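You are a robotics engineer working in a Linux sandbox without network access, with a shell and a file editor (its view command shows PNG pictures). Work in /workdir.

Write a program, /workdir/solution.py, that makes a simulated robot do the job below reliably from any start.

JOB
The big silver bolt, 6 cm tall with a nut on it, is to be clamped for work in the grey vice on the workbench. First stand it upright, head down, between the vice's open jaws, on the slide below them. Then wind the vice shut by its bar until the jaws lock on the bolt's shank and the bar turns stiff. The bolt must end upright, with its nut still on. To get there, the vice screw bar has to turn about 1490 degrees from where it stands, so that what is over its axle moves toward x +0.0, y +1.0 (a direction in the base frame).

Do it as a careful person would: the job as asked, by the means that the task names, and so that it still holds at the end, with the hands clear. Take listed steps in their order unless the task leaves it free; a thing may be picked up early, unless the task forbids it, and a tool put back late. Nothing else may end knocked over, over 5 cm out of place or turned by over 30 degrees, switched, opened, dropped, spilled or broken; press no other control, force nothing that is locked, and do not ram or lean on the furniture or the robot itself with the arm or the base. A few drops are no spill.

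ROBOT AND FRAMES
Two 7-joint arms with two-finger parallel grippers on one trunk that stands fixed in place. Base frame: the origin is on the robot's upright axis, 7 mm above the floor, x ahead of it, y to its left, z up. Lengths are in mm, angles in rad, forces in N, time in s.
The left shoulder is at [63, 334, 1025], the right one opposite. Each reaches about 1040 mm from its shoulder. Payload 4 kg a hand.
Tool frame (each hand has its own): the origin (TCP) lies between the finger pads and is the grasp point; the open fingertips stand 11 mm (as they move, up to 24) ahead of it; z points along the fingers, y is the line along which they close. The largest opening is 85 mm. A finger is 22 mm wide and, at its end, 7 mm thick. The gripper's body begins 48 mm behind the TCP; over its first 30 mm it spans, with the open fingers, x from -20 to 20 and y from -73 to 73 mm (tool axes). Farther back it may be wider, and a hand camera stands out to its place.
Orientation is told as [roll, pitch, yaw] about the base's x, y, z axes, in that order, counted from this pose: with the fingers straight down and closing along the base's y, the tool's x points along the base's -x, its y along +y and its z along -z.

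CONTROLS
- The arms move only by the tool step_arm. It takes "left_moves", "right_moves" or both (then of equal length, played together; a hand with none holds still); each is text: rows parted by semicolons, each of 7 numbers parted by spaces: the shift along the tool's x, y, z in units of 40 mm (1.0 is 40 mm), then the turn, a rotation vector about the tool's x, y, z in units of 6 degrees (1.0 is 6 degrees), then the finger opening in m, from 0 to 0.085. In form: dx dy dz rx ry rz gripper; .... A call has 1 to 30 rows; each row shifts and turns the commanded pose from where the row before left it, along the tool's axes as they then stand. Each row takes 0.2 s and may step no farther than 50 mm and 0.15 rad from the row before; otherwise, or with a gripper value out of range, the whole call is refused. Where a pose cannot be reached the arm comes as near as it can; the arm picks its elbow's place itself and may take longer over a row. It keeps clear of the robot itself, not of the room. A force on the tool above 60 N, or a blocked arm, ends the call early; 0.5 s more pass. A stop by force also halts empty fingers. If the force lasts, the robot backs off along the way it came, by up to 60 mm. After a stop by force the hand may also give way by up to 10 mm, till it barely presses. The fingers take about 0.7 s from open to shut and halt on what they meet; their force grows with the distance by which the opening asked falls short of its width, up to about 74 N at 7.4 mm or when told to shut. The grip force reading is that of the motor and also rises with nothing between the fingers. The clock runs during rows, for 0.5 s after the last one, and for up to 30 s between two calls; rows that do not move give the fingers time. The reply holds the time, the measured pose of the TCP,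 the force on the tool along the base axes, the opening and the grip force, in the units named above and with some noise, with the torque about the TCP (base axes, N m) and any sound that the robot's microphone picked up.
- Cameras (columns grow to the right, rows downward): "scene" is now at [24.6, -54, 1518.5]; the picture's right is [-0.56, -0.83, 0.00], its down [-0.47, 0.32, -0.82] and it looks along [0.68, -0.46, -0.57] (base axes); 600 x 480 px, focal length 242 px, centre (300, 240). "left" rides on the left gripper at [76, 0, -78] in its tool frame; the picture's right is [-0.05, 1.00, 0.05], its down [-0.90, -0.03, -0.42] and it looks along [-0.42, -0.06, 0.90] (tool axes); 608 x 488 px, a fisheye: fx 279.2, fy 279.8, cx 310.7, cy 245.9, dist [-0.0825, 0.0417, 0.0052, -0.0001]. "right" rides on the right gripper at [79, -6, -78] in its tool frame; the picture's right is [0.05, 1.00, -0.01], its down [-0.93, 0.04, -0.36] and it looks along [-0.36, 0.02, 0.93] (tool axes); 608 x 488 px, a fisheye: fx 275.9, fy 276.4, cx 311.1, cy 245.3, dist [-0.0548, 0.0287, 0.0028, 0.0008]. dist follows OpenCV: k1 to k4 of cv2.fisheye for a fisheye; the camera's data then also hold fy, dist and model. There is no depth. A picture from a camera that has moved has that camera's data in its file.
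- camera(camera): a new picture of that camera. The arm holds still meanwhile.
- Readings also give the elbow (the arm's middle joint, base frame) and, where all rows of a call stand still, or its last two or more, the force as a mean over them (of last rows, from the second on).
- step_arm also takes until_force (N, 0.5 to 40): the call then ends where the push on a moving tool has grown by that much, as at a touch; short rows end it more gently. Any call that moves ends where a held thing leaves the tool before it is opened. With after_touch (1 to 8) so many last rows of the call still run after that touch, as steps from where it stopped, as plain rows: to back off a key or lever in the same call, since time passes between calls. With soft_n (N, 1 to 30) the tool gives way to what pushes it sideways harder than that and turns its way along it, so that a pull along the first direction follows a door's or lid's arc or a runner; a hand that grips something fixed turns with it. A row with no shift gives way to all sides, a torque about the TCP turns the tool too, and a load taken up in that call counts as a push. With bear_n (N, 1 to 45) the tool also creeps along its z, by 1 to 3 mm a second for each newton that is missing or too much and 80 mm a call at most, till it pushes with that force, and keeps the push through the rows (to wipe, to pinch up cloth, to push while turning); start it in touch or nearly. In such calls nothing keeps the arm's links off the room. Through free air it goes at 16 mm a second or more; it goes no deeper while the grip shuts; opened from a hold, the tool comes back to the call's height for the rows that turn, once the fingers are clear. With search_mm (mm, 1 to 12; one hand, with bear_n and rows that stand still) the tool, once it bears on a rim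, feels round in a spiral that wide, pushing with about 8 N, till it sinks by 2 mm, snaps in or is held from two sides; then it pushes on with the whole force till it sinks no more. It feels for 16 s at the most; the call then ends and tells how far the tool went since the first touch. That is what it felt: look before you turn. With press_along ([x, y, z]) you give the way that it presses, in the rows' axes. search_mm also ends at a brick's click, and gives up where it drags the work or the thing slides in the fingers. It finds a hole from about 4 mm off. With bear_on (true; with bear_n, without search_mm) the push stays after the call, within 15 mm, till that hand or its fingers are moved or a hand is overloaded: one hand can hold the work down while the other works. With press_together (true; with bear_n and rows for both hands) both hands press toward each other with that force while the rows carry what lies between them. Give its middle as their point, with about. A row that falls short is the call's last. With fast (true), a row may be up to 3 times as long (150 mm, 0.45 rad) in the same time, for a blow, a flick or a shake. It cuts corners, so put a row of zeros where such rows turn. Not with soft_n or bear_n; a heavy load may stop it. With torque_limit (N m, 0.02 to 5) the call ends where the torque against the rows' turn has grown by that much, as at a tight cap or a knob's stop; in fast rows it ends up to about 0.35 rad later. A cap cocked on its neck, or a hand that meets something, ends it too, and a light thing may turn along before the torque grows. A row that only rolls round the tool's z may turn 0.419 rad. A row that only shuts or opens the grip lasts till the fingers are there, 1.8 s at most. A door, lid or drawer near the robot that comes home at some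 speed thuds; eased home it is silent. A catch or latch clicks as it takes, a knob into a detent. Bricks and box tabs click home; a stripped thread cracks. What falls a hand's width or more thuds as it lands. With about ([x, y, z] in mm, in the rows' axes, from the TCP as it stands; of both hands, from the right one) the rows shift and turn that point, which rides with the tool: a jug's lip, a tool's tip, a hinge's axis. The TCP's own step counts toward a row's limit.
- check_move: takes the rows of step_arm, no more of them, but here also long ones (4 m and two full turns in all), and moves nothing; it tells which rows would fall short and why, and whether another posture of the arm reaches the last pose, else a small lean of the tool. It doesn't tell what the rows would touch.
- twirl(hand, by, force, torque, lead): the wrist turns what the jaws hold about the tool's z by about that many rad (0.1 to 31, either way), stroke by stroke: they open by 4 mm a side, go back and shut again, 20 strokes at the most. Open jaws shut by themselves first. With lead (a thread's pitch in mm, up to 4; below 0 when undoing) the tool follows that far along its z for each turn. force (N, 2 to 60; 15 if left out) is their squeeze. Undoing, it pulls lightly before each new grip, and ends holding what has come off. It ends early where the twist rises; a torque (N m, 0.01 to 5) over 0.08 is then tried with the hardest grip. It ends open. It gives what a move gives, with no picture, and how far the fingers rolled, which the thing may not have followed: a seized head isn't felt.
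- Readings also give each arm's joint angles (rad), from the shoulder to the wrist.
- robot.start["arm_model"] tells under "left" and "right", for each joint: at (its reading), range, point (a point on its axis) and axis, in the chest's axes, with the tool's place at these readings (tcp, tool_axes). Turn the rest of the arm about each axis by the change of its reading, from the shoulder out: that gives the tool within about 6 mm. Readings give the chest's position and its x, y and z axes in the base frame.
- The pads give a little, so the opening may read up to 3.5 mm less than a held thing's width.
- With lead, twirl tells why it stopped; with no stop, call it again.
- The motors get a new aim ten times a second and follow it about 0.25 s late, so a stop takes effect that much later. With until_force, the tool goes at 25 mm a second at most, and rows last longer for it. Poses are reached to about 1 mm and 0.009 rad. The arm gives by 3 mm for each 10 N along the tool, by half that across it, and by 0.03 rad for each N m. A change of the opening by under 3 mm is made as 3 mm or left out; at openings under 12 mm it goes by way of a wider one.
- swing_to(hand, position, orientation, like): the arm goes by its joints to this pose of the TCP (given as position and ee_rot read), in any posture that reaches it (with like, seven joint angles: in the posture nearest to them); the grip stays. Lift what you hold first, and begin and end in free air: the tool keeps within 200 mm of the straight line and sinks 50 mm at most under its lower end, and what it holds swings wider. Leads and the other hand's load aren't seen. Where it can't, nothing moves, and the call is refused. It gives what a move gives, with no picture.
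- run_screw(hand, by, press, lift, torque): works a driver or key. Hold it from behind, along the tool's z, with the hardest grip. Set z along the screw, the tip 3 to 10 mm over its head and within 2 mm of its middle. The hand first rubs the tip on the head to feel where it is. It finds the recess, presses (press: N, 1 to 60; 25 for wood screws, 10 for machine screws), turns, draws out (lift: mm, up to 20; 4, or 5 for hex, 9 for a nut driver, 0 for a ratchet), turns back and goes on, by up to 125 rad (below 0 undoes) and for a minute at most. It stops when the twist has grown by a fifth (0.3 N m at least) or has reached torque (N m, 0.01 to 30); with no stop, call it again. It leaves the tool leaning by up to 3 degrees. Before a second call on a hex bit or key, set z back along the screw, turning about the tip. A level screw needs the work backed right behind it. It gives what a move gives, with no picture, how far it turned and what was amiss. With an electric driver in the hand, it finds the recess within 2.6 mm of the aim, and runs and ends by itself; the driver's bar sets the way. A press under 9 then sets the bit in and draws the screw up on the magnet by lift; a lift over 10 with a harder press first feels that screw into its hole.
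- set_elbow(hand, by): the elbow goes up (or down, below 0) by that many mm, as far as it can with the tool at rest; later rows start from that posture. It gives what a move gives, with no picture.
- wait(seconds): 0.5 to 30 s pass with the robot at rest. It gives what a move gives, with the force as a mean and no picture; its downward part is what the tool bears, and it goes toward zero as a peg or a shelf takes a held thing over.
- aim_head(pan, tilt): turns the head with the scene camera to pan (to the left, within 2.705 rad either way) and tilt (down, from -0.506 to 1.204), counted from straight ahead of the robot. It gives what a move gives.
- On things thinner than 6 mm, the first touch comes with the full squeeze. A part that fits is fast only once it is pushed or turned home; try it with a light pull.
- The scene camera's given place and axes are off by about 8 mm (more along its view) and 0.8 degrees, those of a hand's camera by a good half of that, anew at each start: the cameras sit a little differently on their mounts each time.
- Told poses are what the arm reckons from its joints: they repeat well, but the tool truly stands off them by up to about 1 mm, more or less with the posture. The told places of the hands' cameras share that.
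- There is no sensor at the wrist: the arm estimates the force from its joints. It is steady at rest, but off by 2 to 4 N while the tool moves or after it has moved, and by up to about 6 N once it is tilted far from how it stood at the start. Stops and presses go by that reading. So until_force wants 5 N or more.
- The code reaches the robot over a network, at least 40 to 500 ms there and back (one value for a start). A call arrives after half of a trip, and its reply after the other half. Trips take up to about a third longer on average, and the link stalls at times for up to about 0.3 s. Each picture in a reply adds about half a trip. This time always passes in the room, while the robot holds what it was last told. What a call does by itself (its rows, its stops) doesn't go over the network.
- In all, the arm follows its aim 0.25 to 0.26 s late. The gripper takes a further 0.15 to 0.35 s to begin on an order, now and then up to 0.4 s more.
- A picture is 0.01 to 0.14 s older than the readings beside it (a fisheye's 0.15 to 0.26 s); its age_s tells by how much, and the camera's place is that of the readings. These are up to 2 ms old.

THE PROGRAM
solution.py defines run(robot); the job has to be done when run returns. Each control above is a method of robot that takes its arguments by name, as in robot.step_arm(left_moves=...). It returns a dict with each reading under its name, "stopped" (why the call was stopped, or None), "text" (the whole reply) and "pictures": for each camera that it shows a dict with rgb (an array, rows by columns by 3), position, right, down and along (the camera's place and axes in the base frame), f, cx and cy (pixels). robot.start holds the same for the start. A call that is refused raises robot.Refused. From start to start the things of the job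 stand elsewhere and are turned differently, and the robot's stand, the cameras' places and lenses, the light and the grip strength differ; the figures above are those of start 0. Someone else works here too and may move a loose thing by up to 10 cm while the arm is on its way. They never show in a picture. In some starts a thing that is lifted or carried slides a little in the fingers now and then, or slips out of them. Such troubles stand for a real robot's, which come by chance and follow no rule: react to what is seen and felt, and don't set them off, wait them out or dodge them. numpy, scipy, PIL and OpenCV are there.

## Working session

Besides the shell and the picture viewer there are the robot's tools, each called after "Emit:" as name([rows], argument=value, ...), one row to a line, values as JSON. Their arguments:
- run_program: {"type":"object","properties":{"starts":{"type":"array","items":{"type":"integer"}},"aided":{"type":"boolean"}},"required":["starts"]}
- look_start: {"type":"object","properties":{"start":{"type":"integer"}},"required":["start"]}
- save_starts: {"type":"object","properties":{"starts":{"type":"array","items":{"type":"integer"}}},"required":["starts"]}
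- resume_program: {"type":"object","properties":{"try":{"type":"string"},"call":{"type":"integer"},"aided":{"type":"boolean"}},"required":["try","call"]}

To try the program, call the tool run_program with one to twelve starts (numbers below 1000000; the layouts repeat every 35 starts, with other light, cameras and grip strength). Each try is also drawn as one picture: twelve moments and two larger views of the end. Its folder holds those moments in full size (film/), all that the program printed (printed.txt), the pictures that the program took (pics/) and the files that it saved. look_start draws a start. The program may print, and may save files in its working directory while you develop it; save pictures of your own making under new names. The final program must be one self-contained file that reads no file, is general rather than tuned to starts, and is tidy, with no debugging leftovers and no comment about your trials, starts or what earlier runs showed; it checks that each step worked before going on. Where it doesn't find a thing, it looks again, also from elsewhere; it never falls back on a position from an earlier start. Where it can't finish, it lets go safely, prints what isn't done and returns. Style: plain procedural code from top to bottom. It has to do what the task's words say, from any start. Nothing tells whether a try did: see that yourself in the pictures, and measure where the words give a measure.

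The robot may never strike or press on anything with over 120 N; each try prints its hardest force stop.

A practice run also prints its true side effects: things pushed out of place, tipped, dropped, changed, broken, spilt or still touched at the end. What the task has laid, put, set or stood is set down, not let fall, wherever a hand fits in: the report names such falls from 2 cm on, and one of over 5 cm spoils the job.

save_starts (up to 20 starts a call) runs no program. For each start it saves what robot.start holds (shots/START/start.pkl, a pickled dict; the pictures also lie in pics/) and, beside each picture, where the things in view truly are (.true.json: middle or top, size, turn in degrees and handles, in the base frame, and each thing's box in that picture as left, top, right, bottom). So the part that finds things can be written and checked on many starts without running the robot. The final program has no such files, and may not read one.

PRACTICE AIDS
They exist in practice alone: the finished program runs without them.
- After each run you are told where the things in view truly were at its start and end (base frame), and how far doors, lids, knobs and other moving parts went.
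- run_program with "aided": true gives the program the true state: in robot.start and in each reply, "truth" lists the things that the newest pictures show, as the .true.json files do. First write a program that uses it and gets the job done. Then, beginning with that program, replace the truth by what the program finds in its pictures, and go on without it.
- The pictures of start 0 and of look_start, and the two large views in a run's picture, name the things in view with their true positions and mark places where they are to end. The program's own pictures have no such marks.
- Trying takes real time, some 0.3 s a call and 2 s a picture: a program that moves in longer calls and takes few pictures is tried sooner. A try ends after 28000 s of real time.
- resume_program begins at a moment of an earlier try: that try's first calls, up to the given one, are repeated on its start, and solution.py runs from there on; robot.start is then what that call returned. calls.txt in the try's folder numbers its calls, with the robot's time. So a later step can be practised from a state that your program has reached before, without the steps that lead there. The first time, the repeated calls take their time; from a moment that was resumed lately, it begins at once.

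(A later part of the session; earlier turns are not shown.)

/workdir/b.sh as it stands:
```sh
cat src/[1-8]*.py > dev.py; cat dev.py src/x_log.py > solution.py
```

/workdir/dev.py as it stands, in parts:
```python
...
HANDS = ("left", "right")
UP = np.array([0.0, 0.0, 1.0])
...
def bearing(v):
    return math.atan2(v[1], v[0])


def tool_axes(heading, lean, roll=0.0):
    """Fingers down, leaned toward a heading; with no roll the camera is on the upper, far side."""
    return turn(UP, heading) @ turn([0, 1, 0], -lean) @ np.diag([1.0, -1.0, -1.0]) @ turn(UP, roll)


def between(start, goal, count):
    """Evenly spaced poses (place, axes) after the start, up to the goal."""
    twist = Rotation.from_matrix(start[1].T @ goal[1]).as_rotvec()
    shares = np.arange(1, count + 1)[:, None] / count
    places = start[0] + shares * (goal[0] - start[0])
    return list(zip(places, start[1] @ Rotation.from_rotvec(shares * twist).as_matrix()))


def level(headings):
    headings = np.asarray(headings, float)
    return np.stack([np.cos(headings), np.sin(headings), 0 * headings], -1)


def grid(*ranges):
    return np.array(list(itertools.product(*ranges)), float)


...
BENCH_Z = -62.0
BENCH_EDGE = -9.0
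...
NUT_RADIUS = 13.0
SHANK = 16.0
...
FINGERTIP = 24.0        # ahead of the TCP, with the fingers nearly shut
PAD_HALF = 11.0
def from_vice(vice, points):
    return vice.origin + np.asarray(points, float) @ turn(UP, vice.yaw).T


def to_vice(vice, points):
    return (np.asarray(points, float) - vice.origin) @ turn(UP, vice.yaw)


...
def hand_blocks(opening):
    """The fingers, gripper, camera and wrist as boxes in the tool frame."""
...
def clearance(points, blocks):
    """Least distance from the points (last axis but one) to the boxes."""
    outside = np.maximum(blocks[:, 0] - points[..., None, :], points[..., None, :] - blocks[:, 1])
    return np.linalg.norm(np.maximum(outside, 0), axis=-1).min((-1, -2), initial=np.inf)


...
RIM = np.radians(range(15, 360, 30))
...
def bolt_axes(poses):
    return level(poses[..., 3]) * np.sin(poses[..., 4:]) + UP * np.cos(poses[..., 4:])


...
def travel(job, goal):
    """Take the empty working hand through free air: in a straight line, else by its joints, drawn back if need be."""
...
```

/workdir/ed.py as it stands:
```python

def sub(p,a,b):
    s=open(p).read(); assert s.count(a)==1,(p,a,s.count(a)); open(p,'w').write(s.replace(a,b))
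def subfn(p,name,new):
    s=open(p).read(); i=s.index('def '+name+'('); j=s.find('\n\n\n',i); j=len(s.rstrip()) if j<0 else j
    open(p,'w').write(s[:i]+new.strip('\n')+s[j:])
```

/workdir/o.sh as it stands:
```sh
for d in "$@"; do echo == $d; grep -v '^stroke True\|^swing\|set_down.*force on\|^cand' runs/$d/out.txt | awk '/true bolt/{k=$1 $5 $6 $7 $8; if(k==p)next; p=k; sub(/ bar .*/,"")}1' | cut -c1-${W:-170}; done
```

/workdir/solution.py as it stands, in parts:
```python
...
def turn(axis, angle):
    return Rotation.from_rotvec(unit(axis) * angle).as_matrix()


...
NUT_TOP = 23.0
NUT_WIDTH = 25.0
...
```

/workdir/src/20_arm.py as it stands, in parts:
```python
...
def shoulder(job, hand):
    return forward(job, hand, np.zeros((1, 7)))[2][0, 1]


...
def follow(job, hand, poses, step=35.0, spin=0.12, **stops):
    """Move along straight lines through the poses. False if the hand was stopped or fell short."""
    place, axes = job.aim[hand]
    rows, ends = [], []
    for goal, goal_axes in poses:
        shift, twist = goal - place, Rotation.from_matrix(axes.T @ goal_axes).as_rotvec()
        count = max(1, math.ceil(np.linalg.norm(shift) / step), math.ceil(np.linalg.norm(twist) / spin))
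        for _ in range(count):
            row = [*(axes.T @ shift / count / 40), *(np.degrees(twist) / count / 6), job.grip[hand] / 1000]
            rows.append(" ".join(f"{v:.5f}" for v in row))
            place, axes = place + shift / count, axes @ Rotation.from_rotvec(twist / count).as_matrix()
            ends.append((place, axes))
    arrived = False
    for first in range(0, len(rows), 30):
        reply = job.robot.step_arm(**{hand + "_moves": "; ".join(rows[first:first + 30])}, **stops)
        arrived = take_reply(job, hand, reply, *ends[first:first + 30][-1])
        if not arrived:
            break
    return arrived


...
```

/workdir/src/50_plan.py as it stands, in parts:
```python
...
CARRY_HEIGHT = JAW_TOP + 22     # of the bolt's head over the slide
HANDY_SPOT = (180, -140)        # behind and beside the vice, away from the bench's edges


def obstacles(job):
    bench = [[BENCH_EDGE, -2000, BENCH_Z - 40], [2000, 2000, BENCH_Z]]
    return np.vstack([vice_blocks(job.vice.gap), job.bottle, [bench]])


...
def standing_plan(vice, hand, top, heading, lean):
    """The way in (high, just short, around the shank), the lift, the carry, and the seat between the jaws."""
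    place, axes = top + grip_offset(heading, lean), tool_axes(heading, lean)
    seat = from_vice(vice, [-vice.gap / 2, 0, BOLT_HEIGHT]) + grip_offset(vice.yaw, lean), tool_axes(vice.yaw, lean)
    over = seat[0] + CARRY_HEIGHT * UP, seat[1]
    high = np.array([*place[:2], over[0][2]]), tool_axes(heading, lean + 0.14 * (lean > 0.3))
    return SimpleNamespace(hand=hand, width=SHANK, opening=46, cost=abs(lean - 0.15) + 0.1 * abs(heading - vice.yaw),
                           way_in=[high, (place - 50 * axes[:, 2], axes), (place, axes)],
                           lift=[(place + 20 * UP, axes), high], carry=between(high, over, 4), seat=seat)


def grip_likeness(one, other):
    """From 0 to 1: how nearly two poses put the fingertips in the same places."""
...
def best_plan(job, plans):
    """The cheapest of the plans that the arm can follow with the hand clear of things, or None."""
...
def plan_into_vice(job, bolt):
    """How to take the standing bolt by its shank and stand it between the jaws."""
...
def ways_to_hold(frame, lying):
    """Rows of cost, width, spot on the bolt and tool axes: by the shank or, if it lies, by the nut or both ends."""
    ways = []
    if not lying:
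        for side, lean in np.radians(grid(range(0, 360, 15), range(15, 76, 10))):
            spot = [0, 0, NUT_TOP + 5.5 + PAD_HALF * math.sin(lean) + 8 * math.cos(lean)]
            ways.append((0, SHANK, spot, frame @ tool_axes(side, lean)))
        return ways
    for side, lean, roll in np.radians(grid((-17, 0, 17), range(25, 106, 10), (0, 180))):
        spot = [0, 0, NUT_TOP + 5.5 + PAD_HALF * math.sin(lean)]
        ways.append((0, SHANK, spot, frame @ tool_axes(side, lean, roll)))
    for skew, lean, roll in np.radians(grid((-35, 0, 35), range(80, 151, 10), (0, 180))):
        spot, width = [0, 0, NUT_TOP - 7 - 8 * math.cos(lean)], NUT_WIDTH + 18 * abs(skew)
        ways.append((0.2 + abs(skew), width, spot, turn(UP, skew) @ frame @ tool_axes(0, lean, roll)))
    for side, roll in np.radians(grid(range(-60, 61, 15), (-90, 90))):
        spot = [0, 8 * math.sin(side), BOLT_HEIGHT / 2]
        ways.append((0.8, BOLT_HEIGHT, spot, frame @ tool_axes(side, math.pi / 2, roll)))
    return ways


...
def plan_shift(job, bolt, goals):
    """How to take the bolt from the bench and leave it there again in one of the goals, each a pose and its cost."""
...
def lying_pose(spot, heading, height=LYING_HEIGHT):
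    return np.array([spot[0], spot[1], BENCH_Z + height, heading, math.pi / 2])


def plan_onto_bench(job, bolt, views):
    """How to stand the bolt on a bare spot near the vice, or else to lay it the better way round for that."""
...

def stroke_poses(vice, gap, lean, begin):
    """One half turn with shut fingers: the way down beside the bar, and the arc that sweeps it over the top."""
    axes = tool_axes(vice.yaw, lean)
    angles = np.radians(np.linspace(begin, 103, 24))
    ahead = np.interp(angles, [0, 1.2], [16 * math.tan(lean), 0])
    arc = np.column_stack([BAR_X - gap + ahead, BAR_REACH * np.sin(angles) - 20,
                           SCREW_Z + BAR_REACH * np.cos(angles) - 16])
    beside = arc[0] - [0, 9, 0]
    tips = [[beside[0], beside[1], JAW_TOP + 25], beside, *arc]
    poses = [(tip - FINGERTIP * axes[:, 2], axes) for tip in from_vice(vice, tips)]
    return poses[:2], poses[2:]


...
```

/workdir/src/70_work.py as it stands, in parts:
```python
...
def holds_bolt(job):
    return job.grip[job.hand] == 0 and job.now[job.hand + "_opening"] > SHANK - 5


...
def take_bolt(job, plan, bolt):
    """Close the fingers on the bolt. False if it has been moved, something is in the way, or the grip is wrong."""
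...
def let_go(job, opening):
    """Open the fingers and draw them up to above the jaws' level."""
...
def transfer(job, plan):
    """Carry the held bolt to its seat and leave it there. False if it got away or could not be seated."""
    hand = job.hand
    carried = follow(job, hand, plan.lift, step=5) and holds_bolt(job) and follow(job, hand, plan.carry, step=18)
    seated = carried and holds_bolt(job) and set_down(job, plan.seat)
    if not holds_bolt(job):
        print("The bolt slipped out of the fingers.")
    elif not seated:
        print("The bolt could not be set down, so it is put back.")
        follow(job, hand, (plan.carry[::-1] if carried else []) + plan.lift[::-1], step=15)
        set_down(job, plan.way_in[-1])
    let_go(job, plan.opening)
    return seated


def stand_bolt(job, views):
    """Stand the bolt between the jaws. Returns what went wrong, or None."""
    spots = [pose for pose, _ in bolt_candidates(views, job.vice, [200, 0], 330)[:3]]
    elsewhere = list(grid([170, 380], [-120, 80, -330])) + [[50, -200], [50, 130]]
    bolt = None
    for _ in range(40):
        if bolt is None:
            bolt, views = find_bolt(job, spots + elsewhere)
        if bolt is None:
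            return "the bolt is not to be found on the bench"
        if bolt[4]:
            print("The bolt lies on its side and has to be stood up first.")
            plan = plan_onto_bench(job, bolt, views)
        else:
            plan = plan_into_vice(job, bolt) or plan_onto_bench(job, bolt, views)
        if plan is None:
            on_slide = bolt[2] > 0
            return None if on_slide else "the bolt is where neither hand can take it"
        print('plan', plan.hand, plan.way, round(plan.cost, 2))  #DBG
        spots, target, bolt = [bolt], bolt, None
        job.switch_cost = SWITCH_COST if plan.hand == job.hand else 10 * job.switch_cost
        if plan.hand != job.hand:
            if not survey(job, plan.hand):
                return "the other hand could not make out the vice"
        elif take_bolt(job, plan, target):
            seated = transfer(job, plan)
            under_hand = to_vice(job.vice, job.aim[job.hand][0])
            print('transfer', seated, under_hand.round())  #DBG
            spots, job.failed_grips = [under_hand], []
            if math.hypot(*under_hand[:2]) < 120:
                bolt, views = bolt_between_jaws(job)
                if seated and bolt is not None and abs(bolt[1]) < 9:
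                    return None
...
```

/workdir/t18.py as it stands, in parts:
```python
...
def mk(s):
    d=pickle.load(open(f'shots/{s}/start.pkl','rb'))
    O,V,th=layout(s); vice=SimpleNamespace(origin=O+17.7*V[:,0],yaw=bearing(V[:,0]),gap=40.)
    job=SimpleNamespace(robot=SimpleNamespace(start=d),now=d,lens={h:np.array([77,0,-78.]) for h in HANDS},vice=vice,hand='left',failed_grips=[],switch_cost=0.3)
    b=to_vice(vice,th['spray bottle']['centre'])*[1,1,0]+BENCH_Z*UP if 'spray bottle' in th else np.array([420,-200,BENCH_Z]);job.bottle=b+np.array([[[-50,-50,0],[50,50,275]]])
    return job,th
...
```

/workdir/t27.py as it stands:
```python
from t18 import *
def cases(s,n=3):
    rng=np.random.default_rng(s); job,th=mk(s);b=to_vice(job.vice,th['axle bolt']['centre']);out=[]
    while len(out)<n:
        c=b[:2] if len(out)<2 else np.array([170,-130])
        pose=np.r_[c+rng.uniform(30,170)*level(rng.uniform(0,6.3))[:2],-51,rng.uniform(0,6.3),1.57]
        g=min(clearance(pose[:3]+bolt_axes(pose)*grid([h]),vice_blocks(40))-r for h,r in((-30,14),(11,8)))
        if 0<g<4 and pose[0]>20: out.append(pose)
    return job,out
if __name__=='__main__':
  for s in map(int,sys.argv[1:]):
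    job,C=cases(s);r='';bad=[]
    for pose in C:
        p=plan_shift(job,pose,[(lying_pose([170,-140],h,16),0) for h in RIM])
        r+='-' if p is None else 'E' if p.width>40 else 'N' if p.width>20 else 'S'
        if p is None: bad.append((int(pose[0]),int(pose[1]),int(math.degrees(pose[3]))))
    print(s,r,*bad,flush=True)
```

```bash
cd /workdir; python - <<'E'
from ed import *
sub('src/50_plan.py','''HANDY_SPOT = (180, -140)        # behind and beside the vice, away from the bench's edges
''','''HANDY_SPOT = (180, -140)        # behind and beside the vice, away from the bench's edges
EDGE_MARGIN = 160.0             # from the bench's front edge to where the bolt is raised over the jaws
''')
sub('src/50_plan.py','''    high = np.array([*place[:2], over[0][2]]), tool_axes(heading, lean + 0.14 * (lean > 0.3))
    return SimpleNamespace(hand=hand, width=SHANK, opening=46, cost=abs(lean - 0.15) + 0.1 * abs(heading - vice.yaw),
                           way_in=[high, (place - 50 * axes[:, 2], axes), (place, axes)],
                           lift=[(place + 20 * UP, axes), high], carry=between(high, over, 4), seat=seat)
''','''    high = np.array([*place[:2], over[0][2]]), tool_axes(heading, lean + 0.14 * (lean > 0.3))
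    inward = level(vice.yaw) * max(0, BENCH_EDGE + EDGE_MARGIN - to_vice(vice, top)[0]) * (to_vice(vice, top)[2] < 30)
    lift = [(place + 22 * UP, axes), (place + inward + 50 * UP, axes), (high[0] + inward, high[1])]
    return SimpleNamespace(hand=hand, width=SHANK, opening=46, cost=abs(lean - 0.15) + 0.1 * abs(heading - vice.yaw),
                           way_in=[high, (place - 50 * axes[:, 2], axes), (place, axes)],
                           lift=lift, carry=between(lift[-1], over, 4), seat=seat)
''')
sub('src/50_plan.py','''def stroke_poses(''','''def plan_nudge(job, bolt):
    """How to push a lying bolt, with shut fingers, out of a place where it can't be gripped."""
    vice, plans = job.vice, []
    things, body = obstacles(job)[:-1], bolt[:3] + bolt_axes(bolt) * grid([-30, -10, 6])
    for way, height in itertools.product(level(RIM), (4, 18)):
        track = body + way * grid([15, 30, 50])[:, None]
        if clearance(track, things).min() < NUT_RADIUS or track[-1, :, 0].min() < BENCH_EDGE + 40:
            continue
        tips = from_vice(vice, [*body[:2, :2].mean(0), BENCH_Z + height] + way * grid([-40, 35]))
        for hand, side, lean, roll in itertools.product(HANDS, (-0.5, 0, 0.5), (0.2, 0.5, 0.8), (-1.2, 0, 1.2)):
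            axes = tool_axes(bearing(tips[0] - shoulder(job, hand)) + side, lean, roll)
            begin, end = ((tip + PAD_HALF * math.sin(lean) * UP - FINGERTIP * axes[:, 2], axes) for tip in tips)
            if clearance((from_vice(vice, body) - begin[0]) @ axes, hand_blocks(0)) > NUT_RADIUS + 2:
                cost = math.dist(track[-1, 1, :2], HANDY_SPOT) / 50 + lean + height / 20
                way_in = [(begin[0] + rise * UP, axes) for rise in (140, 40, 0)]
                plans.append(SimpleNamespace(hand=hand, width=0, opening=0, cost=cost, way_in=way_in,
                                             lift=[], carry=between(begin, end, 3), seat=end))
                plans[-1].way = ('nudge', way.round(1), height, side, lean, roll)  #DBG
    return best_plan(job, plans)


def stroke_poses(''')
sub('src/70_work.py','''follow(job, hand, plan.lift, step=5) and holds_bolt(job) and follow(job, hand, plan.carry, step=18)''',
'''follow(job, hand, plan.lift, step=[18, 18, 5]) and holds_bolt(job) \\
        and follow(job, hand, plan.carry, step=18)''')
sub('src/20_arm.py','math.ceil(np.linalg.norm(shift) / step)','math.ceil(np.linalg.norm(shift / step))')
sub('src/70_work.py','''def stand_bolt(''','''def nudge(job, plan):
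    """Push the bolt along the bench, once only from the same place."""
    job.grip[job.hand] = 0
    job.failed_grips.append(plan.way_in[-1])
    if travel(job, plan.way_in[0]):
        follow(job, job.hand, plan.way_in[1:] + plan.carry, until_force=10)
        let_go(job, 0)


def stand_bolt(''')
sub('src/70_work.py','''stood up first.")
            plan = plan_onto_bench(job, bolt, views)''','''stood up first.")
            plan = plan_onto_bench(job, bolt, views) or plan_nudge(job, bolt)''')
sub('src/70_work.py','''        elif take_bolt(job, plan, target):''','''        elif plan.opening == 0:
            nudge(job, plan)
        elif take_bolt(job, plan, target):''')
E
sh b.sh
cat > t29.py <<'E'
from t27 import *
for s in map(int,sys.argv[1:]):
    job,C=cases(s,6);r='';bad=[]
    if s==9: C.append(np.array([147,3,-51,3.14,1.57]))
    for pose in C:
        p=plan_shift(job,pose,[(lying_pose([170,-140],h,16),0) for h in RIM])
        q=plan_nudge(job,pose)
        r+=('-' if p is None else 'E' if p.width>40 else 'N' if p.width>20 else 'S')+('n' if q else '-')+' '
        if p is None and q is None: bad.append((int(pose[0]),int(pose[1]),int(math.degrees(pose[3]))))
    print(s,r,*bad,flush=True)
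E
cat > t30.py <<'E'
from t18 import *
for s in (4,6,12,16,17,20,21,23,29,30,33,34):
    job,th=mk(s);b=to_vice(job.vice,th['axle bolt']['centre']);r=[]
    job.hand=min(HANDS,key=lambda h: math.dist(shoulder(job,h),from_vice(job.vice,[120,0,0])))
    for m in (0,160):
        dev.EDGE_MARGIN=m
        p=plan_into_vice(job,np.r_[b[:2],-20.5,0,0]); r.append(p and (p.hand,p.way,round(p.cost,2)))
    print(s,job.hand,r)
E
python t30.py; (python t29.py 0 5 8 9 12 14 17 25 > o1.txt & python t29.py 1 3 6 10 13 20 24 29 > o2.txt; wait); cat o1.txt o2.txt
```

```text
4 left [('left', array([-15.,   8.]), 0.05), ('left', array([ 0., 20.]), 0.21)]
6 right [('left', array([ 0., 20.]), 0.5), ('left', array([ 0., 32.]), 0.71)]
12 right [('left', array([ 0., 20.]), 0.53), ('left', array([30., 28.]), 0.75)]
16 right [('right', array([-15.,   8.]), 0.04), ('right', array([-15.,   8.]), 0.04)]
17 left [('left', array([-45.,  24.]), 0.43), ('left', array([15., 52.]), 0.9)]
20 right [('right', array([-15.,   0.]), 0.33), ('right', array([-15.,   0.]), 0.33)]
21 right [('right', array([0., 8.]), 0.01), ('right', array([0., 8.]), 0.02)]
23 right [('right', array([-45.,   8.]), 0.09), ('right', array([-75.,   8.]), 0.14)]
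29 right [('left', array([30., 32.]), 0.83), ('left', array([30., 32.]), 0.83)]
30 right [('right', array([-15.,   8.]), 0.09), ('right', array([-15.,   8.]), 0.09)]
33 left [('left', array([0., 8.]), 0.01), ('left', array([0., 8.]), 0.01)]
34 right [('right', array([0., 8.]), 0.01), ('right', array([0., 8.]), 0.01)]
0 -- Nn Nn Nn Nn --  (135, 6, 242) (131, 13, 96)
5 Sn Sn En Nn Sn Nn 
8 Sn Sn Sn Sn Sn Sn 
9 Sn -- Sn -n Sn Sn -n  (134, 38, 91)
12 Nn Nn Sn -n En Sn 
14 Sn Nn Sn Nn En Sn 
17 Nn -n -n Nn -n --  (149, -31, 59)
25 Nn -- Sn Nn En --  (137, -22, 276) (67, -97, 167)
1 Sn -n -- Sn Sn --  (131, -57, 258) (63, -100, 3)
3 Sn Nn Sn Nn Nn Sn 
6 Nn Nn Sn -n -- Nn  (161, 25, 322)
10 -n Nn Sn Sn En Nn 
13 Sn Nn Sn Sn Sn Sn 
20 -n Nn Sn Sn En Sn 
24 -n Nn Sn Nn -n --  (163, -14, 335)
29 En Sn Nn Sn Sn -n 
```

```bash
cd /workdir; python - <<'E'
from ed import *
subfn('src/50_plan.py','plan_nudge','''def plan_nudge(job, bolt):
    """How to push a lying bolt, with shut fingers, out of a place where it can't be gripped."""
    vice, plans = job.vice, []
    things, body = obstacles(job)[:-1], bolt[:3] + bolt_axes(bolt) * grid([-30, -12, 6])
    for way, part, height in itertools.product(level(np.radians(range(0, 360, 30))), body[::2], (4, 17)):
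        track = body + way * grid([0, 20, 50])[:, None]
        room = clearance(track, things)
        if room.min() < min(room[0], NUT_RADIUS) - 1 or track[-1, :, 0].min() < BENCH_EDGE + 40:
            continue
        cost = math.dist(track[-1, 1, :2], HANDY_SPOT) / 50 + height / 20 + math.dist(part, body[0]) / 70
        tips = from_vice(vice, [*part[:2], BENCH_Z + height] + way * grid([-30, -45, -65, 35]))
        for hand, side, lean, roll in itertools.product(HANDS, (-0.5, 0, 0.5), (0.3, 0.6, 0.9), np.arange(-2, 3) * 0.7):
            axes = tool_axes(bearing(tips[0] - shoulder(job, hand)) + side, lean, roll)
            *begins, end = tips + PAD_HALF * math.sin(lean) * UP - FINGERTIP * axes[:, 2]
            free = clearance((from_vice(vice, body) - np.array(begins)[:, None]) @ axes, hand_blocks(0)) > 16
            if free.any():
                way_in = [(begins[free.argmax()] + rise * UP, axes) for rise in (140, 40, 0)]
                plans.append(SimpleNamespace(hand=hand, width=0, opening=0, cost=cost + lean, way_in=way_in,
                                             lift=[], carry=between(way_in[-1], (end, axes), 3), seat=(end, axes)))
                plans[-1].way = ('nudge', way.round(1), part.round(), height, side, lean, roll)  #DBG
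    return best_plan(job, plans)
''')
E
sh b.sh
cat > t29.py <<'E'
from t27 import *
for s in map(int,sys.argv[1:]):
    job,C=cases(s,6);r='';bad=[];T=0
    if s==9: C.append(np.array([147,3,-51,3.14,1.57]))
    for pose in C:
        p=plan_shift(job,pose,[(lying_pose([170,-140],h,16),0) for h in RIM])
        if p: continue
        t=time.time();q=plan_nudge(job,pose);T=max(T,time.time()-t)
        r+=('n' if q else '-')
        if p is None and q is None: bad.append((int(pose[0]),int(pose[1]),int(math.degrees(pose[3]))))
    print(s,r,*bad,round(T),flush=True)
E
(python t29.py 0 9 12 17 25 29 > o1.txt & python t29.py 1 6 10 20 24 > o2.txt; wait); cat o1.txt o2.txt
```

```text
0 -- (135, 6, 242) (131, 13, 96) 5
9 -nn (134, 38, 91) 4
12 n 3
17 nnnn 4
25 -- (137, -22, 276) (67, -97, 167) 4
29 n 4
1 nnn 4
6 nn 4
10 n 3
20 n 5
24 nnn 5
```

Emit:
resume_program(try="022_start849", call=243, aided=true)

```text
start 849: the program ran to its end; ended at 1120 s after 228 calls; force stops 0; side effects: none; picture: runs/026_start849/film.png
truly, at the start (base frame, mm): axle bolt middle [842.0, -202.0, 892.0], turned 156.0 degrees; vice screw bar middle [707.0, 110.0, 908.0], turned to 2280.0 degrees (shut 0.0, open 200.0); scouring pad middle [570.0, -291.0, 867.0]
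truly, at the end (base frame, mm): axle bolt middle [772.0, 27.0, 954.0], turned 114.0 degrees; vice jaws top [767.0, 37.0, 924.0], turned -141.0 degrees; vice screw bar middle [724.0, 89.0, 908.0], turned to 703.2 degrees (shut 0.0, open 200.0)
truly, parts that move: vice screw bar turns from 0 (shut) to 200 (open) degrees: 2280 at the start, 703.2 to 2280 on the way, 703.2 at the end; spray bottle trigger turns from 0 (shut) to 20 (open) degrees: -0 at the start, -0 to -0 on the way, -0 at the end; cleaner power switch turns from -9 (shut) to 9 (open) degrees: -9 at the start, -9 to -9 on the way, -9 at the end; vice jaw slides from 0 (shut) to 80 (open) mm: 38 at the start, 11.7 to 38 on the way, 11.7 at the end; cleaner start button slides from 0 (shut) to 2 (open) mm: -0 at the start, -0 to -0 on the way, -0 at the end; cleaner timer dial turns from 0 (shut) to 180 (open) degrees: 0 at the start, 0 to 0 on the way, 0 at the end; cleaner lid turns from 0 (shut) to 105 (open) degrees: -0 at the start, -0 to -0 on the way, -0 at the end; parts scale tare button slides from 0 (shut) to 2 (open) mm: -0 at the start, -0 to -0 on the way, -0 at the end
Done: the bolt stands clamped in the vice.
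```

```bash
cd /workdir; W=150 sh o.sh 026_start849 | grep -v '^bolt \[\|^check\|wind_shut' | head -60; cat src/x_lay.py
```

```text
== 026_start849
fit 0.44 0.41 [ 3.33  3.09 -9.5  -0.01]
    find_bolt 635.0 true bolt [317.5 -64.5 -48.4] 96
The bolt lies on its side and has to be stood up first.
plan right (35.995574287564274, 0.81, 45, array([ 170. , -140. ,  -46. ,    2.9,    1.6]), array([40., 40.])) 4.76
   ! transfer 681.6 row 12 (right hand): the held thing left the tool [ 6.4 -1.5 -1.1] [ 203. -151.   13.] [0.8, -1.2, -0.5] 0.0 
The bolt slipped out of the fingers.
transfer False [ 203. -151.  127.]
    find_bolt 699.6 true bolt [ 242.1 -161.7  -48.4] 91
The bolt lies on its side and has to be stood up first.
plan right (16.0, 1.46, 45, array([ 170. , -140. ,  -20.5,    2.4,    0. ]), array([39., 55.])) 2.56
seated [0.9 0.6 3.9]
transfer True [ 180. -157.  127.]
    find_bolt 767.3 true bolt [ 169.  -137.8  -30.4] 0
plan left [15. 40.] 0.89
fit 0.47 0.54 [-0.31 -2.07  2.12  0.02]
    find_bolt 844.2 true bolt [ 165.5 -138.8  -32.5] 0
plan left [15. 40.] 0.59
    still_there 872.4 true bolt [ 165.5 -138.8  -32.5] 0
seated [-0.1 -0.6  0. ]
transfer True [-29.  -0. 127.]
    bolt_between_jaws 906.7 true bolt [-20.2  -0.8  29.5] 0
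tip [-19.25   -1.875  60.   ] 0.68
   ! sweep 1089.7 row 24 (left hand): force on [ 2.8  4.4 21.3] [-101.   59.   -5.] [0.2, 1.9, 1.1] 0.0 
   ! sweep 1091.1 row 2 (left hand): force on [ 2.1  2.9 21.5] [-100.   58.   -5.] [-2.3, 3.5, 2.8] 0.0 
stroke False True [58. -5.] 14.75 0.63 [0.112, 0.805, -0.389, 0.789, 0.105, 1.286, 0.518]
    bolt_between_jaws 1099.6 true bolt [-8.1 -0.4 29.5] 0
tip [-7.25 -1.5  60.25] 0.55
Done: the bolt stands clamped in the vice.


_piv, _laid = plan_into_vice, []
def plan_into_vice(job, bolt):
    rng = np.random.default_rng(int(abs(job.vice.origin[0]) * 1000))
    while len(_laid) < 12:
        pose = np.r_[bolt[:2] + rng.uniform(20, 130) * level(rng.uniform(0, 6.3))[:2], -34, rng.uniform(0, 6.3), math.pi / 2]
        pts = pose[:3] + bolt_axes(pose) * grid([-30, -10, 10])
        if clearance(pts, vice_blocks(40)) < 16 or clearance(pts, job.bottle) < 8 or pts[:, 0].min() < 10: continue
        _laid.append(0)
        plan = plan_shift(job, np.r_[bolt[:3], rng.uniform(-.5, .5), 0], [(pose, 0)])
        if plan and plan.hand == job.hand:
            _laid.extend([0] * 12); return plan
    return _piv(job, bolt)
```

```bash
cd /workdir; grep -h -A3 '^plan.*(35.99' runs/0[12]*/out.txt | grep '^transfer\|left the tool' | cut -c1-80 | head -20; echo ---; for w in '(25.0' '(60.0' '(16.0, 1.4' '(16.0, 0.0' ; do echo $w; cat runs/0[12]*/out.txt | awk -v w="$w" '/^plan/{on=index($0,w)>0} /^transfer/{if(on)print $2}' | sort | uniq -c; done
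python - <<'E'
from ed import *
sub('src/50_plan.py','''    for skew, lean, roll in np.radians(grid((-35, 0, 35), range(80, 151, 10), (0, 180))):
        spot, width = [0, 0, NUT_TOP - 7 - 8 * math.cos(lean)], NUT_WIDTH + 18 * abs(skew)
        ways.append((0.2 + abs(skew), width, spot, turn(UP, skew) @ frame @ tool_axes(0, lean, roll)))
''','''    for lean, roll in np.radians(grid(range(80, 151, 10), (0, 180))):
        spot = [0, 0, NUT_TOP - 7 - 8 * math.cos(lean)]
        ways.append((0.2, NUT_WIDTH, spot, frame @ tool_axes(0, lean, roll)))
''')
E
sh b.sh; (python t29.py 0 9 12 17 25 29 5 14 > o1.txt & python t29.py 1 6 10 20 24 3 13 8 > o2.txt; wait); cat o1.txt o2.txt
cat > src/x_nudge.py <<'E'


_pob, _nudged = plan_onto_bench, []
_nudge = nudge
def nudge(job, plan):
    _nudged.append(0); _nudge(job, plan)
def plan_onto_bench(job, bolt, views):
    if bolt[4] and len(_nudged) < 2: return None
    return _pob(job, bolt, views)
E
cat src/x_lay.py src/x_nudge.py >> solution.py
```

```text
   ! transfer 466.0 row 10 (right hand): the held thing left the tool [28.4  1.9
transfer False [ 157. -114.  127.]
   ! transfer 681.6 row 12 (right hand): the held thing left the tool [ 6.4 -1.5
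transfer False [ 203. -151.  127.]
---
(25.0
      1 True
(60.0
      3 False
      7 True
(16.0, 1.4
      1 False
      4 True
(16.0, 0.0
     18 False
     27 True
0 -- (135, 6, 242) (131, 13, 96) 5
9 -nn (134, 38, 91) 5
12 n 3
17 nnnnnn 4
25 -- (137, -22, 276) (67, -97, 167) 4
29 n 4
5  0
14 n 1
1 nnn 4
6 nn 4
10 n 3
20 n 4
24 nnn 5
3  0
13  0
8  0
```

Emit:
run_program(starts=[9,17,0,25,6], aided=true)

```text
start 9: the program ran to its end; ended at 724 s after 272 calls; force stops 0; side effects: none; picture: runs/027_start9/film.png
truly, at the start (base frame, mm): axle bolt middle [842.0, -202.0, 892.0], turned 156.0 degrees; vice screw bar middle [707.0, 110.0, 908.0], turned to 2280.0 degrees (shut 0.0, open 200.0); scouring pad middle [570.0, -291.0, 867.0]
truly, at the end (base frame, mm): axle bolt middle [774.0, 28.0, 954.0], turned 54.0 degrees; vice jaws top [767.0, 37.0, 924.0], turned -141.0 degrees; vice screw bar middle [724.0, 89.0, 908.0], turned to 703.0 degrees (shut 0.0, open 200.0)
truly, parts that move: vice screw bar turns from 0 (shut) to 200 (open) degrees: 2280 at the start, 703 to 2280 on the way, 703 at the end; vice jaw slides from 0 (shut) to 80 (open) mm: 38 at the start, 11.7 to 38 on the way, 11.7 at the end; spray bottle trigger turns from 0 (shut) to 20 (open) degrees: -0 at the start, -0 to -0 on the way, -0 at the end; cleaner power switch turns from -9 (shut) to 9 (open) degrees: -9 at the start, -9 to -9 on the way, -9 at the end; cleaner start button slides from 0 (shut) to 2 (open) mm: -0 at the start, -0 to -0 on the way, -0 at the end; cleaner timer dial turns from 0 (shut) to 180 (open) degrees: 0 at the start, 0 to 0 on the way, 0 at the end; cleaner lid turns from 0 (shut) to 105 (open) degrees: -0 at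 the start, -0 to -0 on the way, -0 at the end
Done: the bolt stands clamped in the vice.

start 17: the program ran to its end; ended at 1090 s after 400 calls; force stops 0; side effects: grease brush was pushed out of place; picture: runs/027_start17/film.png
truly, at the start (base frame, mm): axle bolt middle [771.0, -3.0, 900.0], turned 155.0 degrees; vice jaws top [715.0, 146.0, 932.0], turned -91.0 degrees; vice screw bar middle [620.0, 147.0, 916.0], turned to 2280.0 degrees (shut 0.0, open 200.0)
truly, at the end (base frame, mm): axle bolt middle [726.0, 144.0, 962.0], turned 164.0 degrees; vice jaws top [715.0, 146.0, 932.0], turned -91.0 degrees; vice screw bar middle [647.0, 147.0, 916.0], turned to 702.5 degrees (shut 0.0, open 200.0)
truly, parts that move: vice screw bar turns from 0 (shut) to 200 (open) degrees: 2280 at the start, 702.5 to 2280 on the way, 702.5 at the end; vice jaw slides from 0 (shut) to 80 (open) mm: 38 at the start, 11.7 to 38 on the way, 11.7 at the end; spray bottle trigger turns from 0 (shut) to 20 (open) degrees: -0 at the start, -0 to -0 on the way, -0 at the end; cleaner power switch turns from -9 (shut) to 9 (open) degrees: -9 at the start, -9 to -9 on the way, -9 at the end; cleaner start button slides from 0 (shut) to 2 (open) mm: -0 at the start, -0 to -0 on the way, -0 at the end; cleaner timer dial turns from 0 (shut) to 180 (open) degrees: 0 at the start, 0 to 0 on the way, 0 at the end
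Done: the bolt stands clamped in the vice.

start 0: the program ran to its end; ended at 910 s after 343 calls; force stops 0; side effects: none; picture: runs/027_start0/film.png
truly, at the start (base frame, mm): axle bolt middle [705.0, -515.0, 883.0], turned 45.0 degrees; vice screw bar middle [426.0, -410.0, 899.0], turned to 2280.0 degrees (shut 0.0, open 200.0); vice jaw middle [523.0, -411.0, 915.0], slid to 38.0 (shut 0.0, open 80.0); axle nut middle [705.0, -515.0, 869.0], turned 45.0 degrees
truly, at the end (base frame, mm): axle bolt middle [531.0, -410.0, 945.0], turned 104.0 degrees; vice jaws top [520.0, -411.0, 915.0], turned -91.0 degrees; vice screw bar middle [452.0, -410.0, 899.0], turned to 702.1 degrees (shut 0.0, open 200.0)
truly, parts that move: vice screw bar turns from 0 (shut) to 200 (open) degrees: 2280 at the start, 702.1 to 2280 on the way, 702.1 at the end; vice jaw slides from 0 (shut) to 80 (open) mm: 38 at the start, 11.7 to 38 on the way, 11.7 at the end; spray bottle trigger turns from 0 (shut) to 20 (open) degrees: -0 at the start, -0 to -0 on the way, -0 at the end; cleaner power switch turns from -9 (shut) to 9 (open) degrees: -9 at the start, -9 to -9 on the way, -9 at the end; cleaner start button slides from 0 (shut) to 2 (open) mm: -0 at the start, -0 to -0 on the way, -0 at the end; cleaner timer dial turns from 0 (shut) to 180 (open) degrees: 0 at the start, 0 to 0 on the way, 0 at the end
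Done: the bolt stands clamped in the vice.

start 25: the program ran to its end; ended at 405 s after 162 calls; force stops 0; side effects: none; picture: runs/027_start25/film.png
truly, at the start (base frame, mm): axle bolt middle [375.0, 763.0, 883.0], turned 87.0 degrees; vice jaws top [374.0, 536.0, 915.0], turned 5.0 degrees; vice screw bar middle [383.0, 442.0, 899.0], turned to 2280.0 degrees (shut 0.0, open 200.0); vice jaw middle [373.0, 539.0, 916.0], slid to 38.0 (shut 0.0, open 80.0); grease brush middle [508.0, 653.0, 862.0], turned 100.0 degrees; axle nut middle [375.0, 763.0, 870.0], turned 87.0 degrees; spray bottle trigger middle [574.0, 829.0, 1078.0], turned to -0.0 degrees (shut 0.0, open 20.0); spray bottle middle [581.0, 865.0, 988.0], turned 78.0 degrees
truly, at the end (base frame, mm): axle bolt middle [372.0, 547.0, 945.0], turned 50.0 degrees; vice jaws top [374.0, 536.0, 915.0], turned 5.0 degrees; vice screw bar middle [380.0, 468.0, 899.0], turned to 701.9 degrees (shut 0.0, open 200.0)
truly, parts that move: vice screw bar turns from 0 (shut) to 200 (open) degrees: 2280 at the start, 701.9 to 2280 on the way, 701.9 at the end; vice jaw slides from 0 (shut) to 80 (open) mm: 38 at the start, 11.7 to 38 on the way, 11.7 at the end; spray bottle trigger turns from 0 (shut) to 20 (open) degrees: -0 at the start, -0 to -0 on the way, -0 at the end; cleaner power switch turns from -9 (shut) to 9 (open) degrees: -9 at the start, -9 to -9 on the way, -9 at the end; cleaner start button slides from 0 (shut) to 2 (open) mm: -0 at the start, -0 to -0 on the way, -0 at the end
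Done: the bolt stands clamped in the vice.

start 6: the program ran to its end; ended at 753 s after 293 calls; force stops 0; side effects: none; picture: runs/027_start6/film.png
truly, at the start (base frame, mm): axle bolt middle [620.0, -130.0, 892.0], turned -136.0 degrees; vice jaws top [679.0, 43.0, 924.0], turned -129.0 degrees; vice screw bar middle [605.0, 103.0, 908.0], turned to 2280.0 degrees (shut 0.0, open 200.0); parts scale tare button middle [443.0, -768.0, 881.0], slid to -0.0 (shut 0.0, open 2.0); parts scale middle [526.0, -709.0, 871.0], turned -87.0 degrees; vice jaw middle [681.0, 42.0, 925.0], slid to 38.0 (shut 0.0, open 80.0); scouring pad middle [552.0, -318.0, 867.0]
truly, at the end (base frame, mm): axle bolt middle [688.0, 37.0, 954.0], turned -114.0 degrees; vice screw bar middle [626.0, 86.0, 908.0], turned to 702.0 degrees (shut 0.0, open 200.0)
truly, parts that move: vice screw bar turns from 0 (shut) to 200 (open) degrees: 2280 at the start, 702 to 2280 on the way, 702 at the end; parts scale tare button slides from 0 (shut) to 2 (open) mm: -0 at the start, -0 to -0 on the way, -0 at the end; vice jaw slides from 0 (shut) to 80 (open) mm: 38 at the start, 11.7 to 38 on the way, 11.7 at the end; spray bottle trigger turns from 0 (shut) to 20 (open) degrees: -0 at the start, -0 to -0 on the way, -0 at the end; cleaner power switch turns from -9 (shut) to 9 (open) degrees: -9 at the start, -9 to -9 on the way, -9 at the end; cleaner start button slides from 0 (shut) to 2 (open) mm: -0 at the start, -0 to -0 on the way, -0 at the end; cleaner timer dial turns from 0 (shut) to 180 (open) degrees: 0 at the start, 0 to 0 on the way, 0 at the end; cleaner lid turns from 0 (shut) to 105 (open) degrees: -0 at the start, -0 to -0 on the way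, -0 at the end
Done: the bolt stands clamped in the vice.
```

```bash
cd /workdir; W=140 sh o.sh $(ls runs | grep ^027) | grep -v '^bolt \[\|^check\|wind_shut\|^fit\|sweep\|^stroke\|^tip\|^The bolt lies\|^seated\|still_there'
```

```text
== 027_start0
    find_bolt 87.7 true bolt [ 169.  -100.6  -30. ] 0
plan right (16.0, 0.0, 45, array([221.2, -38.9, -34. ,   4.8,   1.6]), array([45., 52.])) 1.25
transfer True [218. -50. 127.]
    find_bolt 151.8 true bolt [236.7 -28.4 -48. ] 90
plan right ('nudge', array([-0.5, -0.9,  0. ]), array([235., -10., -47.]), 4, 0, 0.3, -0.7) 2.0
    find_bolt 196.9 true bolt [212.7 -83.8 -49. ] 97
plan right ('nudge', array([-0.5, -0.9,  0. ]), array([210., -66., -53.]), 4, -0.5, 0.3, -0.7) 0.79
    find_bolt 246.4 true bolt [ 203.6 -134.   -49. ] 97
plan right (60.0, 0.8, 45, array([ 170. , -100. ,  -46. ,    3.9,    1.6]), array([15., 15.])) 2.95
   ! take_bolt 282.1  [ 0.7 -1.9  5.8] [ 204. -139.  -34.] [-1.6, -1.6, 6.8] 76.8 [-0.473, 0.983, -0.234, 0.874, 0.047, 1.082, 0.641]
   ! take_bolt 285.3  [ 0.4  0.4 -4.6] [ 158. -134.  140.] [-0.3, -0.6, -1.1] 76.5 [-0.494, 0.794, -0.248, 0.696, 0.017, 1.459, 0.632]
    find_bolt 292.2 true bolt [ 202.6 -132.   -48. ] 90
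plan right (16.0, 0.0, 45, array([ 170. , -100. ,  -46. ,    4.5,    1.6]), array([15., 15.])) 3.16
   ! let_go 348.7  [ -0.3   0.4 -28. ] [171. -94.  99.] [0.3, 0.7, -0.3] 32.1 [-0.148, 1.148, 0.271, 0.04, 0.014, 1.972, -1.588]
transfer True [171. -94.  99.]
    find_bolt 354.8 true bolt [172.8 -89.6 -48. ] 90
plan right (16.0, 1.46, 45, array([ 170. , -100. ,  -20.5,    5. ,    0. ]), array([48., 45.])) 2.71
   ! transfer 406.8 row 18 (right hand): the held thing left the tool [-0.3 -0.1 -0.2] [158. -82.  41.] [0.6, -0.5, 0.9] 0.0 
The bolt slipped out of the fingers.
transfer False [158. -82. 127.]
    find_bolt 416.1 true bolt [163.8 -31.7 -48. ] 90
plan right (25.0, 0.2, 120, array([ 170. , -100. ,  -46. ,    3.9,    1.6]), array([10., 10.])) 2.71
   ! transfer 463.6 row 6 (right hand): the held thing left the tool [ -0.3  -0.8 -94.6] [168. -45. -10.] [1.3, 0.1, 0.1] 0.0 
The bolt slipped out of the fingers.
transfer False [168. -45. 127.]
    find_bolt 473.2 true bolt [171.7 -30.6 -48. ] 91
plan right (25.0, 0.2, 45, array([ 170. , -100. ,  -46. ,    3.9,    1.6]), array([10., 10.])) 2.6
transfer True [187. -84. 127.]
    find_bolt 552.1 true bolt [176.9 -93.5 -48. ] 91
plan right (16.0, 0.0, 45, array([ 170. , -100. ,  -20.5,    5. ,    0. ]), array([45., 45.])) 1.29
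transfer True [167. -88. 127.]
    find_bolt 614.8 true bolt [171.  -99.6 -30. ] 0
plan right [ 0. 12.] 0.06
transfer True [-22.   0. 127.]
    bolt_between_jaws 680.8 true bolt [-18.8  -0.   32. ] 0
    bolt_between_jaws 888.4 true bolt [-6.9  1.2 32. ] 0
Done: the bolt stands clamped in the vice.
== 027_start17
    find_bolt 80.4 true bolt [  40.2 -147.4  -31.6] 0
plan left (16.0, 0.0, 45, array([ 102.8, -205.2,  -34. ,    3.5,    1.6]), array([45., 47.])) 1.28
transfer True [  93. -206.  127.]
    find_bolt 144.4 true bolt [ 109.9 -193.4  -49.6] 90
plan left ('nudge', array([0.9, 0.5, 0. ]), array([ 129., -191.,  -53.]), 4, 0.5, 0.9, -0.7) 1.88
   ! nudge 174.6 row 7 (left hand): force on [-62.7 -38.7   9.4] [  78. -214.  -25.] [-1.4, -0.3, 0.2] 0.0 
    find_bolt 186.4 true bolt [ 109.9 -192.4  -49.6] 90
plan left ('nudge', array([0.9, 0.5, 0. ]), array([ 129., -190.,  -53.]), 4, 0.5, 0.9, 0.7) 1.86
   ! nudge 217.2 row 8 (left hand): force on [-34.1 -21.4   9.3] [ 107. -195.  -25.] [0.6, 0.2, -0.1] 0.0 
    find_bolt 226.6 true bolt [ 127.4 -160.2  -49.6] 90
plan left (16.0, 1.46, 45, array([ 170. , -140. ,  -20.5,    0.3,    0. ]), array([39., 55.])) 2.81
   ! take_bolt 259.4  [-0.7 -3.6  9.1] [ 104. -162.  -20.] [-3.8, -1.1, 8.0] 32.9 [0.515, 1.073, -0.059, 0.735, 0.525, 0.784, -0.304]
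   ! take_bolt 262.6  [ 1.6 -0.1 -7.4] [  36. -147.  133.] [-0.7, -0.6, -0.3] 31.9 [0.545, 0.799, -0.08, 0.805, 0.487, 1.014, -0.236]
plan left (16.0, 1.46, 45, array([ 170. , -140. ,  -20.5,    0.3,    0. ]), array([48., 45.])) 5.73
   ! take_bolt 306.5  [ 0.7 -3.   9.2] [ 102. -160.  -21.] [-2.5, -1.8, 9.6] 32.9 [0.567, 0.984, 0.077, 1.047, 0.696, 0.422, -0.6]
   ! take_bolt 309.8  [ 1.7  1.9 -9.3] [  24. -139.  123.] [-1.2, -0.5, -0.3] 31.9 [0.559, 0.665, -0.033, 1.199, 0.674, 0.627, -0.497]
    find_bolt 314.9 true bolt [ 126.3 -157.2  -50.6] 97
plan right (60.0, 0.8, 45, array([ 170. , -140. ,  -46. ,    2.4,    1.6]), array([60., 60.])) 5.77
    find_bolt 396.1 true bolt [ 126.6 -157.   -49.4] 97
plan right (60.0, 0.8, 45, array([ 170. , -140. ,  -46. ,    2.4,    1.6]), array([60., 60.])) 6.55
   ! take_bolt 435.3 row 2 (right hand): force on [-0.  -6.6 12.3] [ 125. -173.  -29.] [-2.4, -2.2, 1.1] 76.3 
    find_bolt 446.1 true bolt [ 128.5 -150.9  -49.4] 97
plan right (16.0, 1.46, 45, array([ 190. , -120. ,  -20.5,    0.8,    0. ]), array([48., 45.])) 7.36
   ! take_bolt 490.8 row 2 (right hand): force on [-10.   -0.5  13. ] [  91. -154.  -17.] [0.6, -0.9, 1.0] 31.9 
plan right (16.0, 1.46, 45, array([ 190. , -140. ,  -20.5,    0.3,    0. ]), array([39., 55.])) 9.65
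   ! take_bolt 548.7  [ 0.1 -0.9  9. ] [ 106. -155.  -20.] [-2.3, -2.1, 6.5] 33.2 [0.276, 1.035, -0.435, 0.904, 0.794, 0.674, 2.004]
   ! take_bolt 551.9  [ 0.3 -0.  -9.2] [  37. -177.  131.] [-0.1, 1.4, -0.9] 31.9 [0.222, 0.75, -0.529, 1.002, 0.695, 0.883, 2.075]
    find_bolt 562.5 true bolt [ 128.4 -147.9  -49.4] 97
plan right (16.0, 1.46, 45, array([ 170. , -120. ,  -20.5,    0.8,    0. ]), array([48., 45.])) 12.67
   ! take_bolt 608.8  [ 1.6 -2.1 10.5] [ 103. -153.  -20.] [-2.0, -2.3, 9.1] 33.5 [0.428, 0.967, -0.154, 1.103, 1.028, 0.457, 1.578]
   ! take_bolt 612.0  [-0.3  0.2 -9.7] [  23. -169.  122.] [1.7, -1.1, -0.8] 32.5 [0.367, 0.653, -0.307, 1.258, 0.89, 0.641, 1.74]
    find_bolt 622.4 true bolt [ 128.3 -141.9  -49.4] 97
plan right (16.0, 1.46, 45, array([ 170. , -120. ,  -46. ,    3.4,    1.6]), array([48., 48.])) 12.64
   ! take_bolt 666.9  [ 0.4 -0.1  7.1] [ 100. -141.  -23.] [-2.6, -0.6, 6.6] 32.5 [0.74, 1.019, 0.464, 1.045, 0.136, 0.412, -1.129]
   ! take_bolt 670.2  [ 0.3  0.2 -7.1] [  22. -155.  125.] [-0.5, 1.8, 1.0] 32.5 [0.846, 0.695, 0.494, 1.204, 0.166, 0.579, -1.072]
plan right (16.0, 1.46, 45, array([ 170. , -120. ,  -46. ,    3.4,    1.6]), array([48., 48.])) 15.64
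transfer True [ 156. -130.  127.]
    find_bolt 746.3 true bolt [ 179.8 -117.9  -49.4] 97
plan right (16.0, 0.0, 45, array([ 170. , -120. ,  -20.5,    0.3,    0. ]), array([45., 45.])) 2.65
transfer True [ 155. -124.  127.]
    find_bolt 810.8 true bolt [ 162.9 -121.2  -30.4] 0
plan right [15. 44.] 0.68
transfer True [-29.  -1. 127.]
    bolt_between_jaws 874.8 true bolt [-20.6  -0.9  31.6] 0
    bolt_between_jaws 1073.0 true bolt [-7.6 -1.7 31.6] 0
Done: the bolt stands clamped in the vice.
== 027_start25
    find_bolt 77.8 true bolt [208.  -23.2 -33.4] 0
plan left (16.0, 0.0, 45, array([244.8,  49.8, -34. ,   4. ,   1.6]), array([45., 45.])) 1.91
   ! take_bolt 109.6 row 2 (left hand): force on [ -2.9 -12.6  13.6] [187. -15.   3.] [-2.2, -1.3, 0.9] 31.6 
    find_bolt 119.0 true bolt [208.  -23.2 -33.4] 0
plan left [45.  8.] 0.17
transfer True [-22.   0. 127.]
    bolt_between_jaws 184.4 true bolt [-20.8   0.   28.6] 0
    bolt_between_jaws 379.5 true bolt [-6.8 -0.3 28.6] 0
Done: the bolt stands clamped in the vice.
== 027_start6
    find_bolt 87.2 true bolt [  45.4 -171.5  -31.5] 0
plan right (16.0, 0.0, 45, array([  42.5, -138.5,  -34. ,    6.1,    1.6]), array([45., 47.])) 1.09
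transfer True [  52. -142.  127.]
    find_bolt 157.1 true bolt [  30.4 -137.3  -50.5] 97
plan right ('nudge', array([1., 0., 0.]), array([  13., -135.,  -52.]), 4, -0.5, 0.3, 1.4) 2.48
    find_bolt 205.8 true bolt [  86.6 -123.9  -50.5] 97
plan right ('nudge', array([1., 0., 0.]), array([  71., -130.,  -53.]), 4, -0.5, 0.3, 1.4) 1.4
    find_bolt 254.7 true bolt [ 133.9 -106.1  -50.5] 97
plan right (25.0, 0.2, 45, array([ 170. , -240. ,  -46. ,    5.5,    1.6]), array([50., 50.])) 4.33
transfer True [ 144. -214.  127.]
    find_bolt 323.7 true bolt [ 160.1 -230.3  -50.5] 97
plan right (16.0, 0.0, 45, array([ 150. , -160. ,  -20.5,    6. ,    0. ]), array([35., 55.])) 1.2
transfer True [ 133. -156.  127.]
    find_bolt 387.2 true bolt [ 144.8 -159.1  -31.5] 0
plan left [ 0. 32.] 0.71
    find_bolt 459.7 true bolt [ 144.6 -159.4  -31.8] 0
plan left [ 0. 32.] 0.41
transfer True [-28.  -0. 127.]
    bolt_between_jaws 522.5 true bolt [-21.2   0.9  30.2] 0
    bolt_between_jaws 725.7 true bolt [-7.   0.8 30.2] 0
Done: the bolt stands clamped in the vice.
== 027_start9
    find_bolt 89.1 true bolt [213.9 -92.1 -31.2] 0
plan right (16.0, 0.0, 45, array([ 126.7, -156.7,  -34. ,    0.1,    1.6]), array([55., 55.])) 1.49
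transfer True [ 135. -163.  127.]
    find_bolt 160.4 true bolt [ 118.7 -141.   -50.2] 97
plan right ('nudge', array([1., 0., 0.]), array([ 101., -139.,  -53.]), 4, -0.5, 0.3, 0.0) 0.72
    find_bolt 209.6 true bolt [ 177.4 -144.9  -50.2] 97
plan right ('nudge', array([0.5, 0.9, 0. ]), array([ 160., -142.,  -54.]), 4, -0.5, 0.3, -0.7) 1.4
   ! let_go 254.1  [ -1.6   0.3 -19.8] [ 171. -116.  107.] [1.4, -0.4, -0.5] 0.0 [0.255, 1.14, -0.333, 0.035, 0.489, 1.709, 0.18]
    find_bolt 265.5 true bolt [ 202.3 -117.5  -50.2] 97
plan right (16.0, 0.0, 45, array([ 170. , -140. ,  -20.5,    0.3,    0. ]), array([35., 55.])) 1.11
transfer True [ 155. -144.  127.]
    find_bolt 331.5 true bolt [ 167.6 -139.5  -31.2] 0
plan left [15. 40.] 0.89
    find_bolt 421.7 true bolt [ 166.3 -139.9  -32.4] 0
plan left [15. 40.] 0.6
transfer True [-30.  -0. 127.]
    bolt_between_jaws 490.5 true bolt [-21.5   0.2  29.6] 0
    bolt_between_jaws 701.5 true bolt [-8.   0.8 29.6] 0
Done: the bolt stands clamped in the vice.
```

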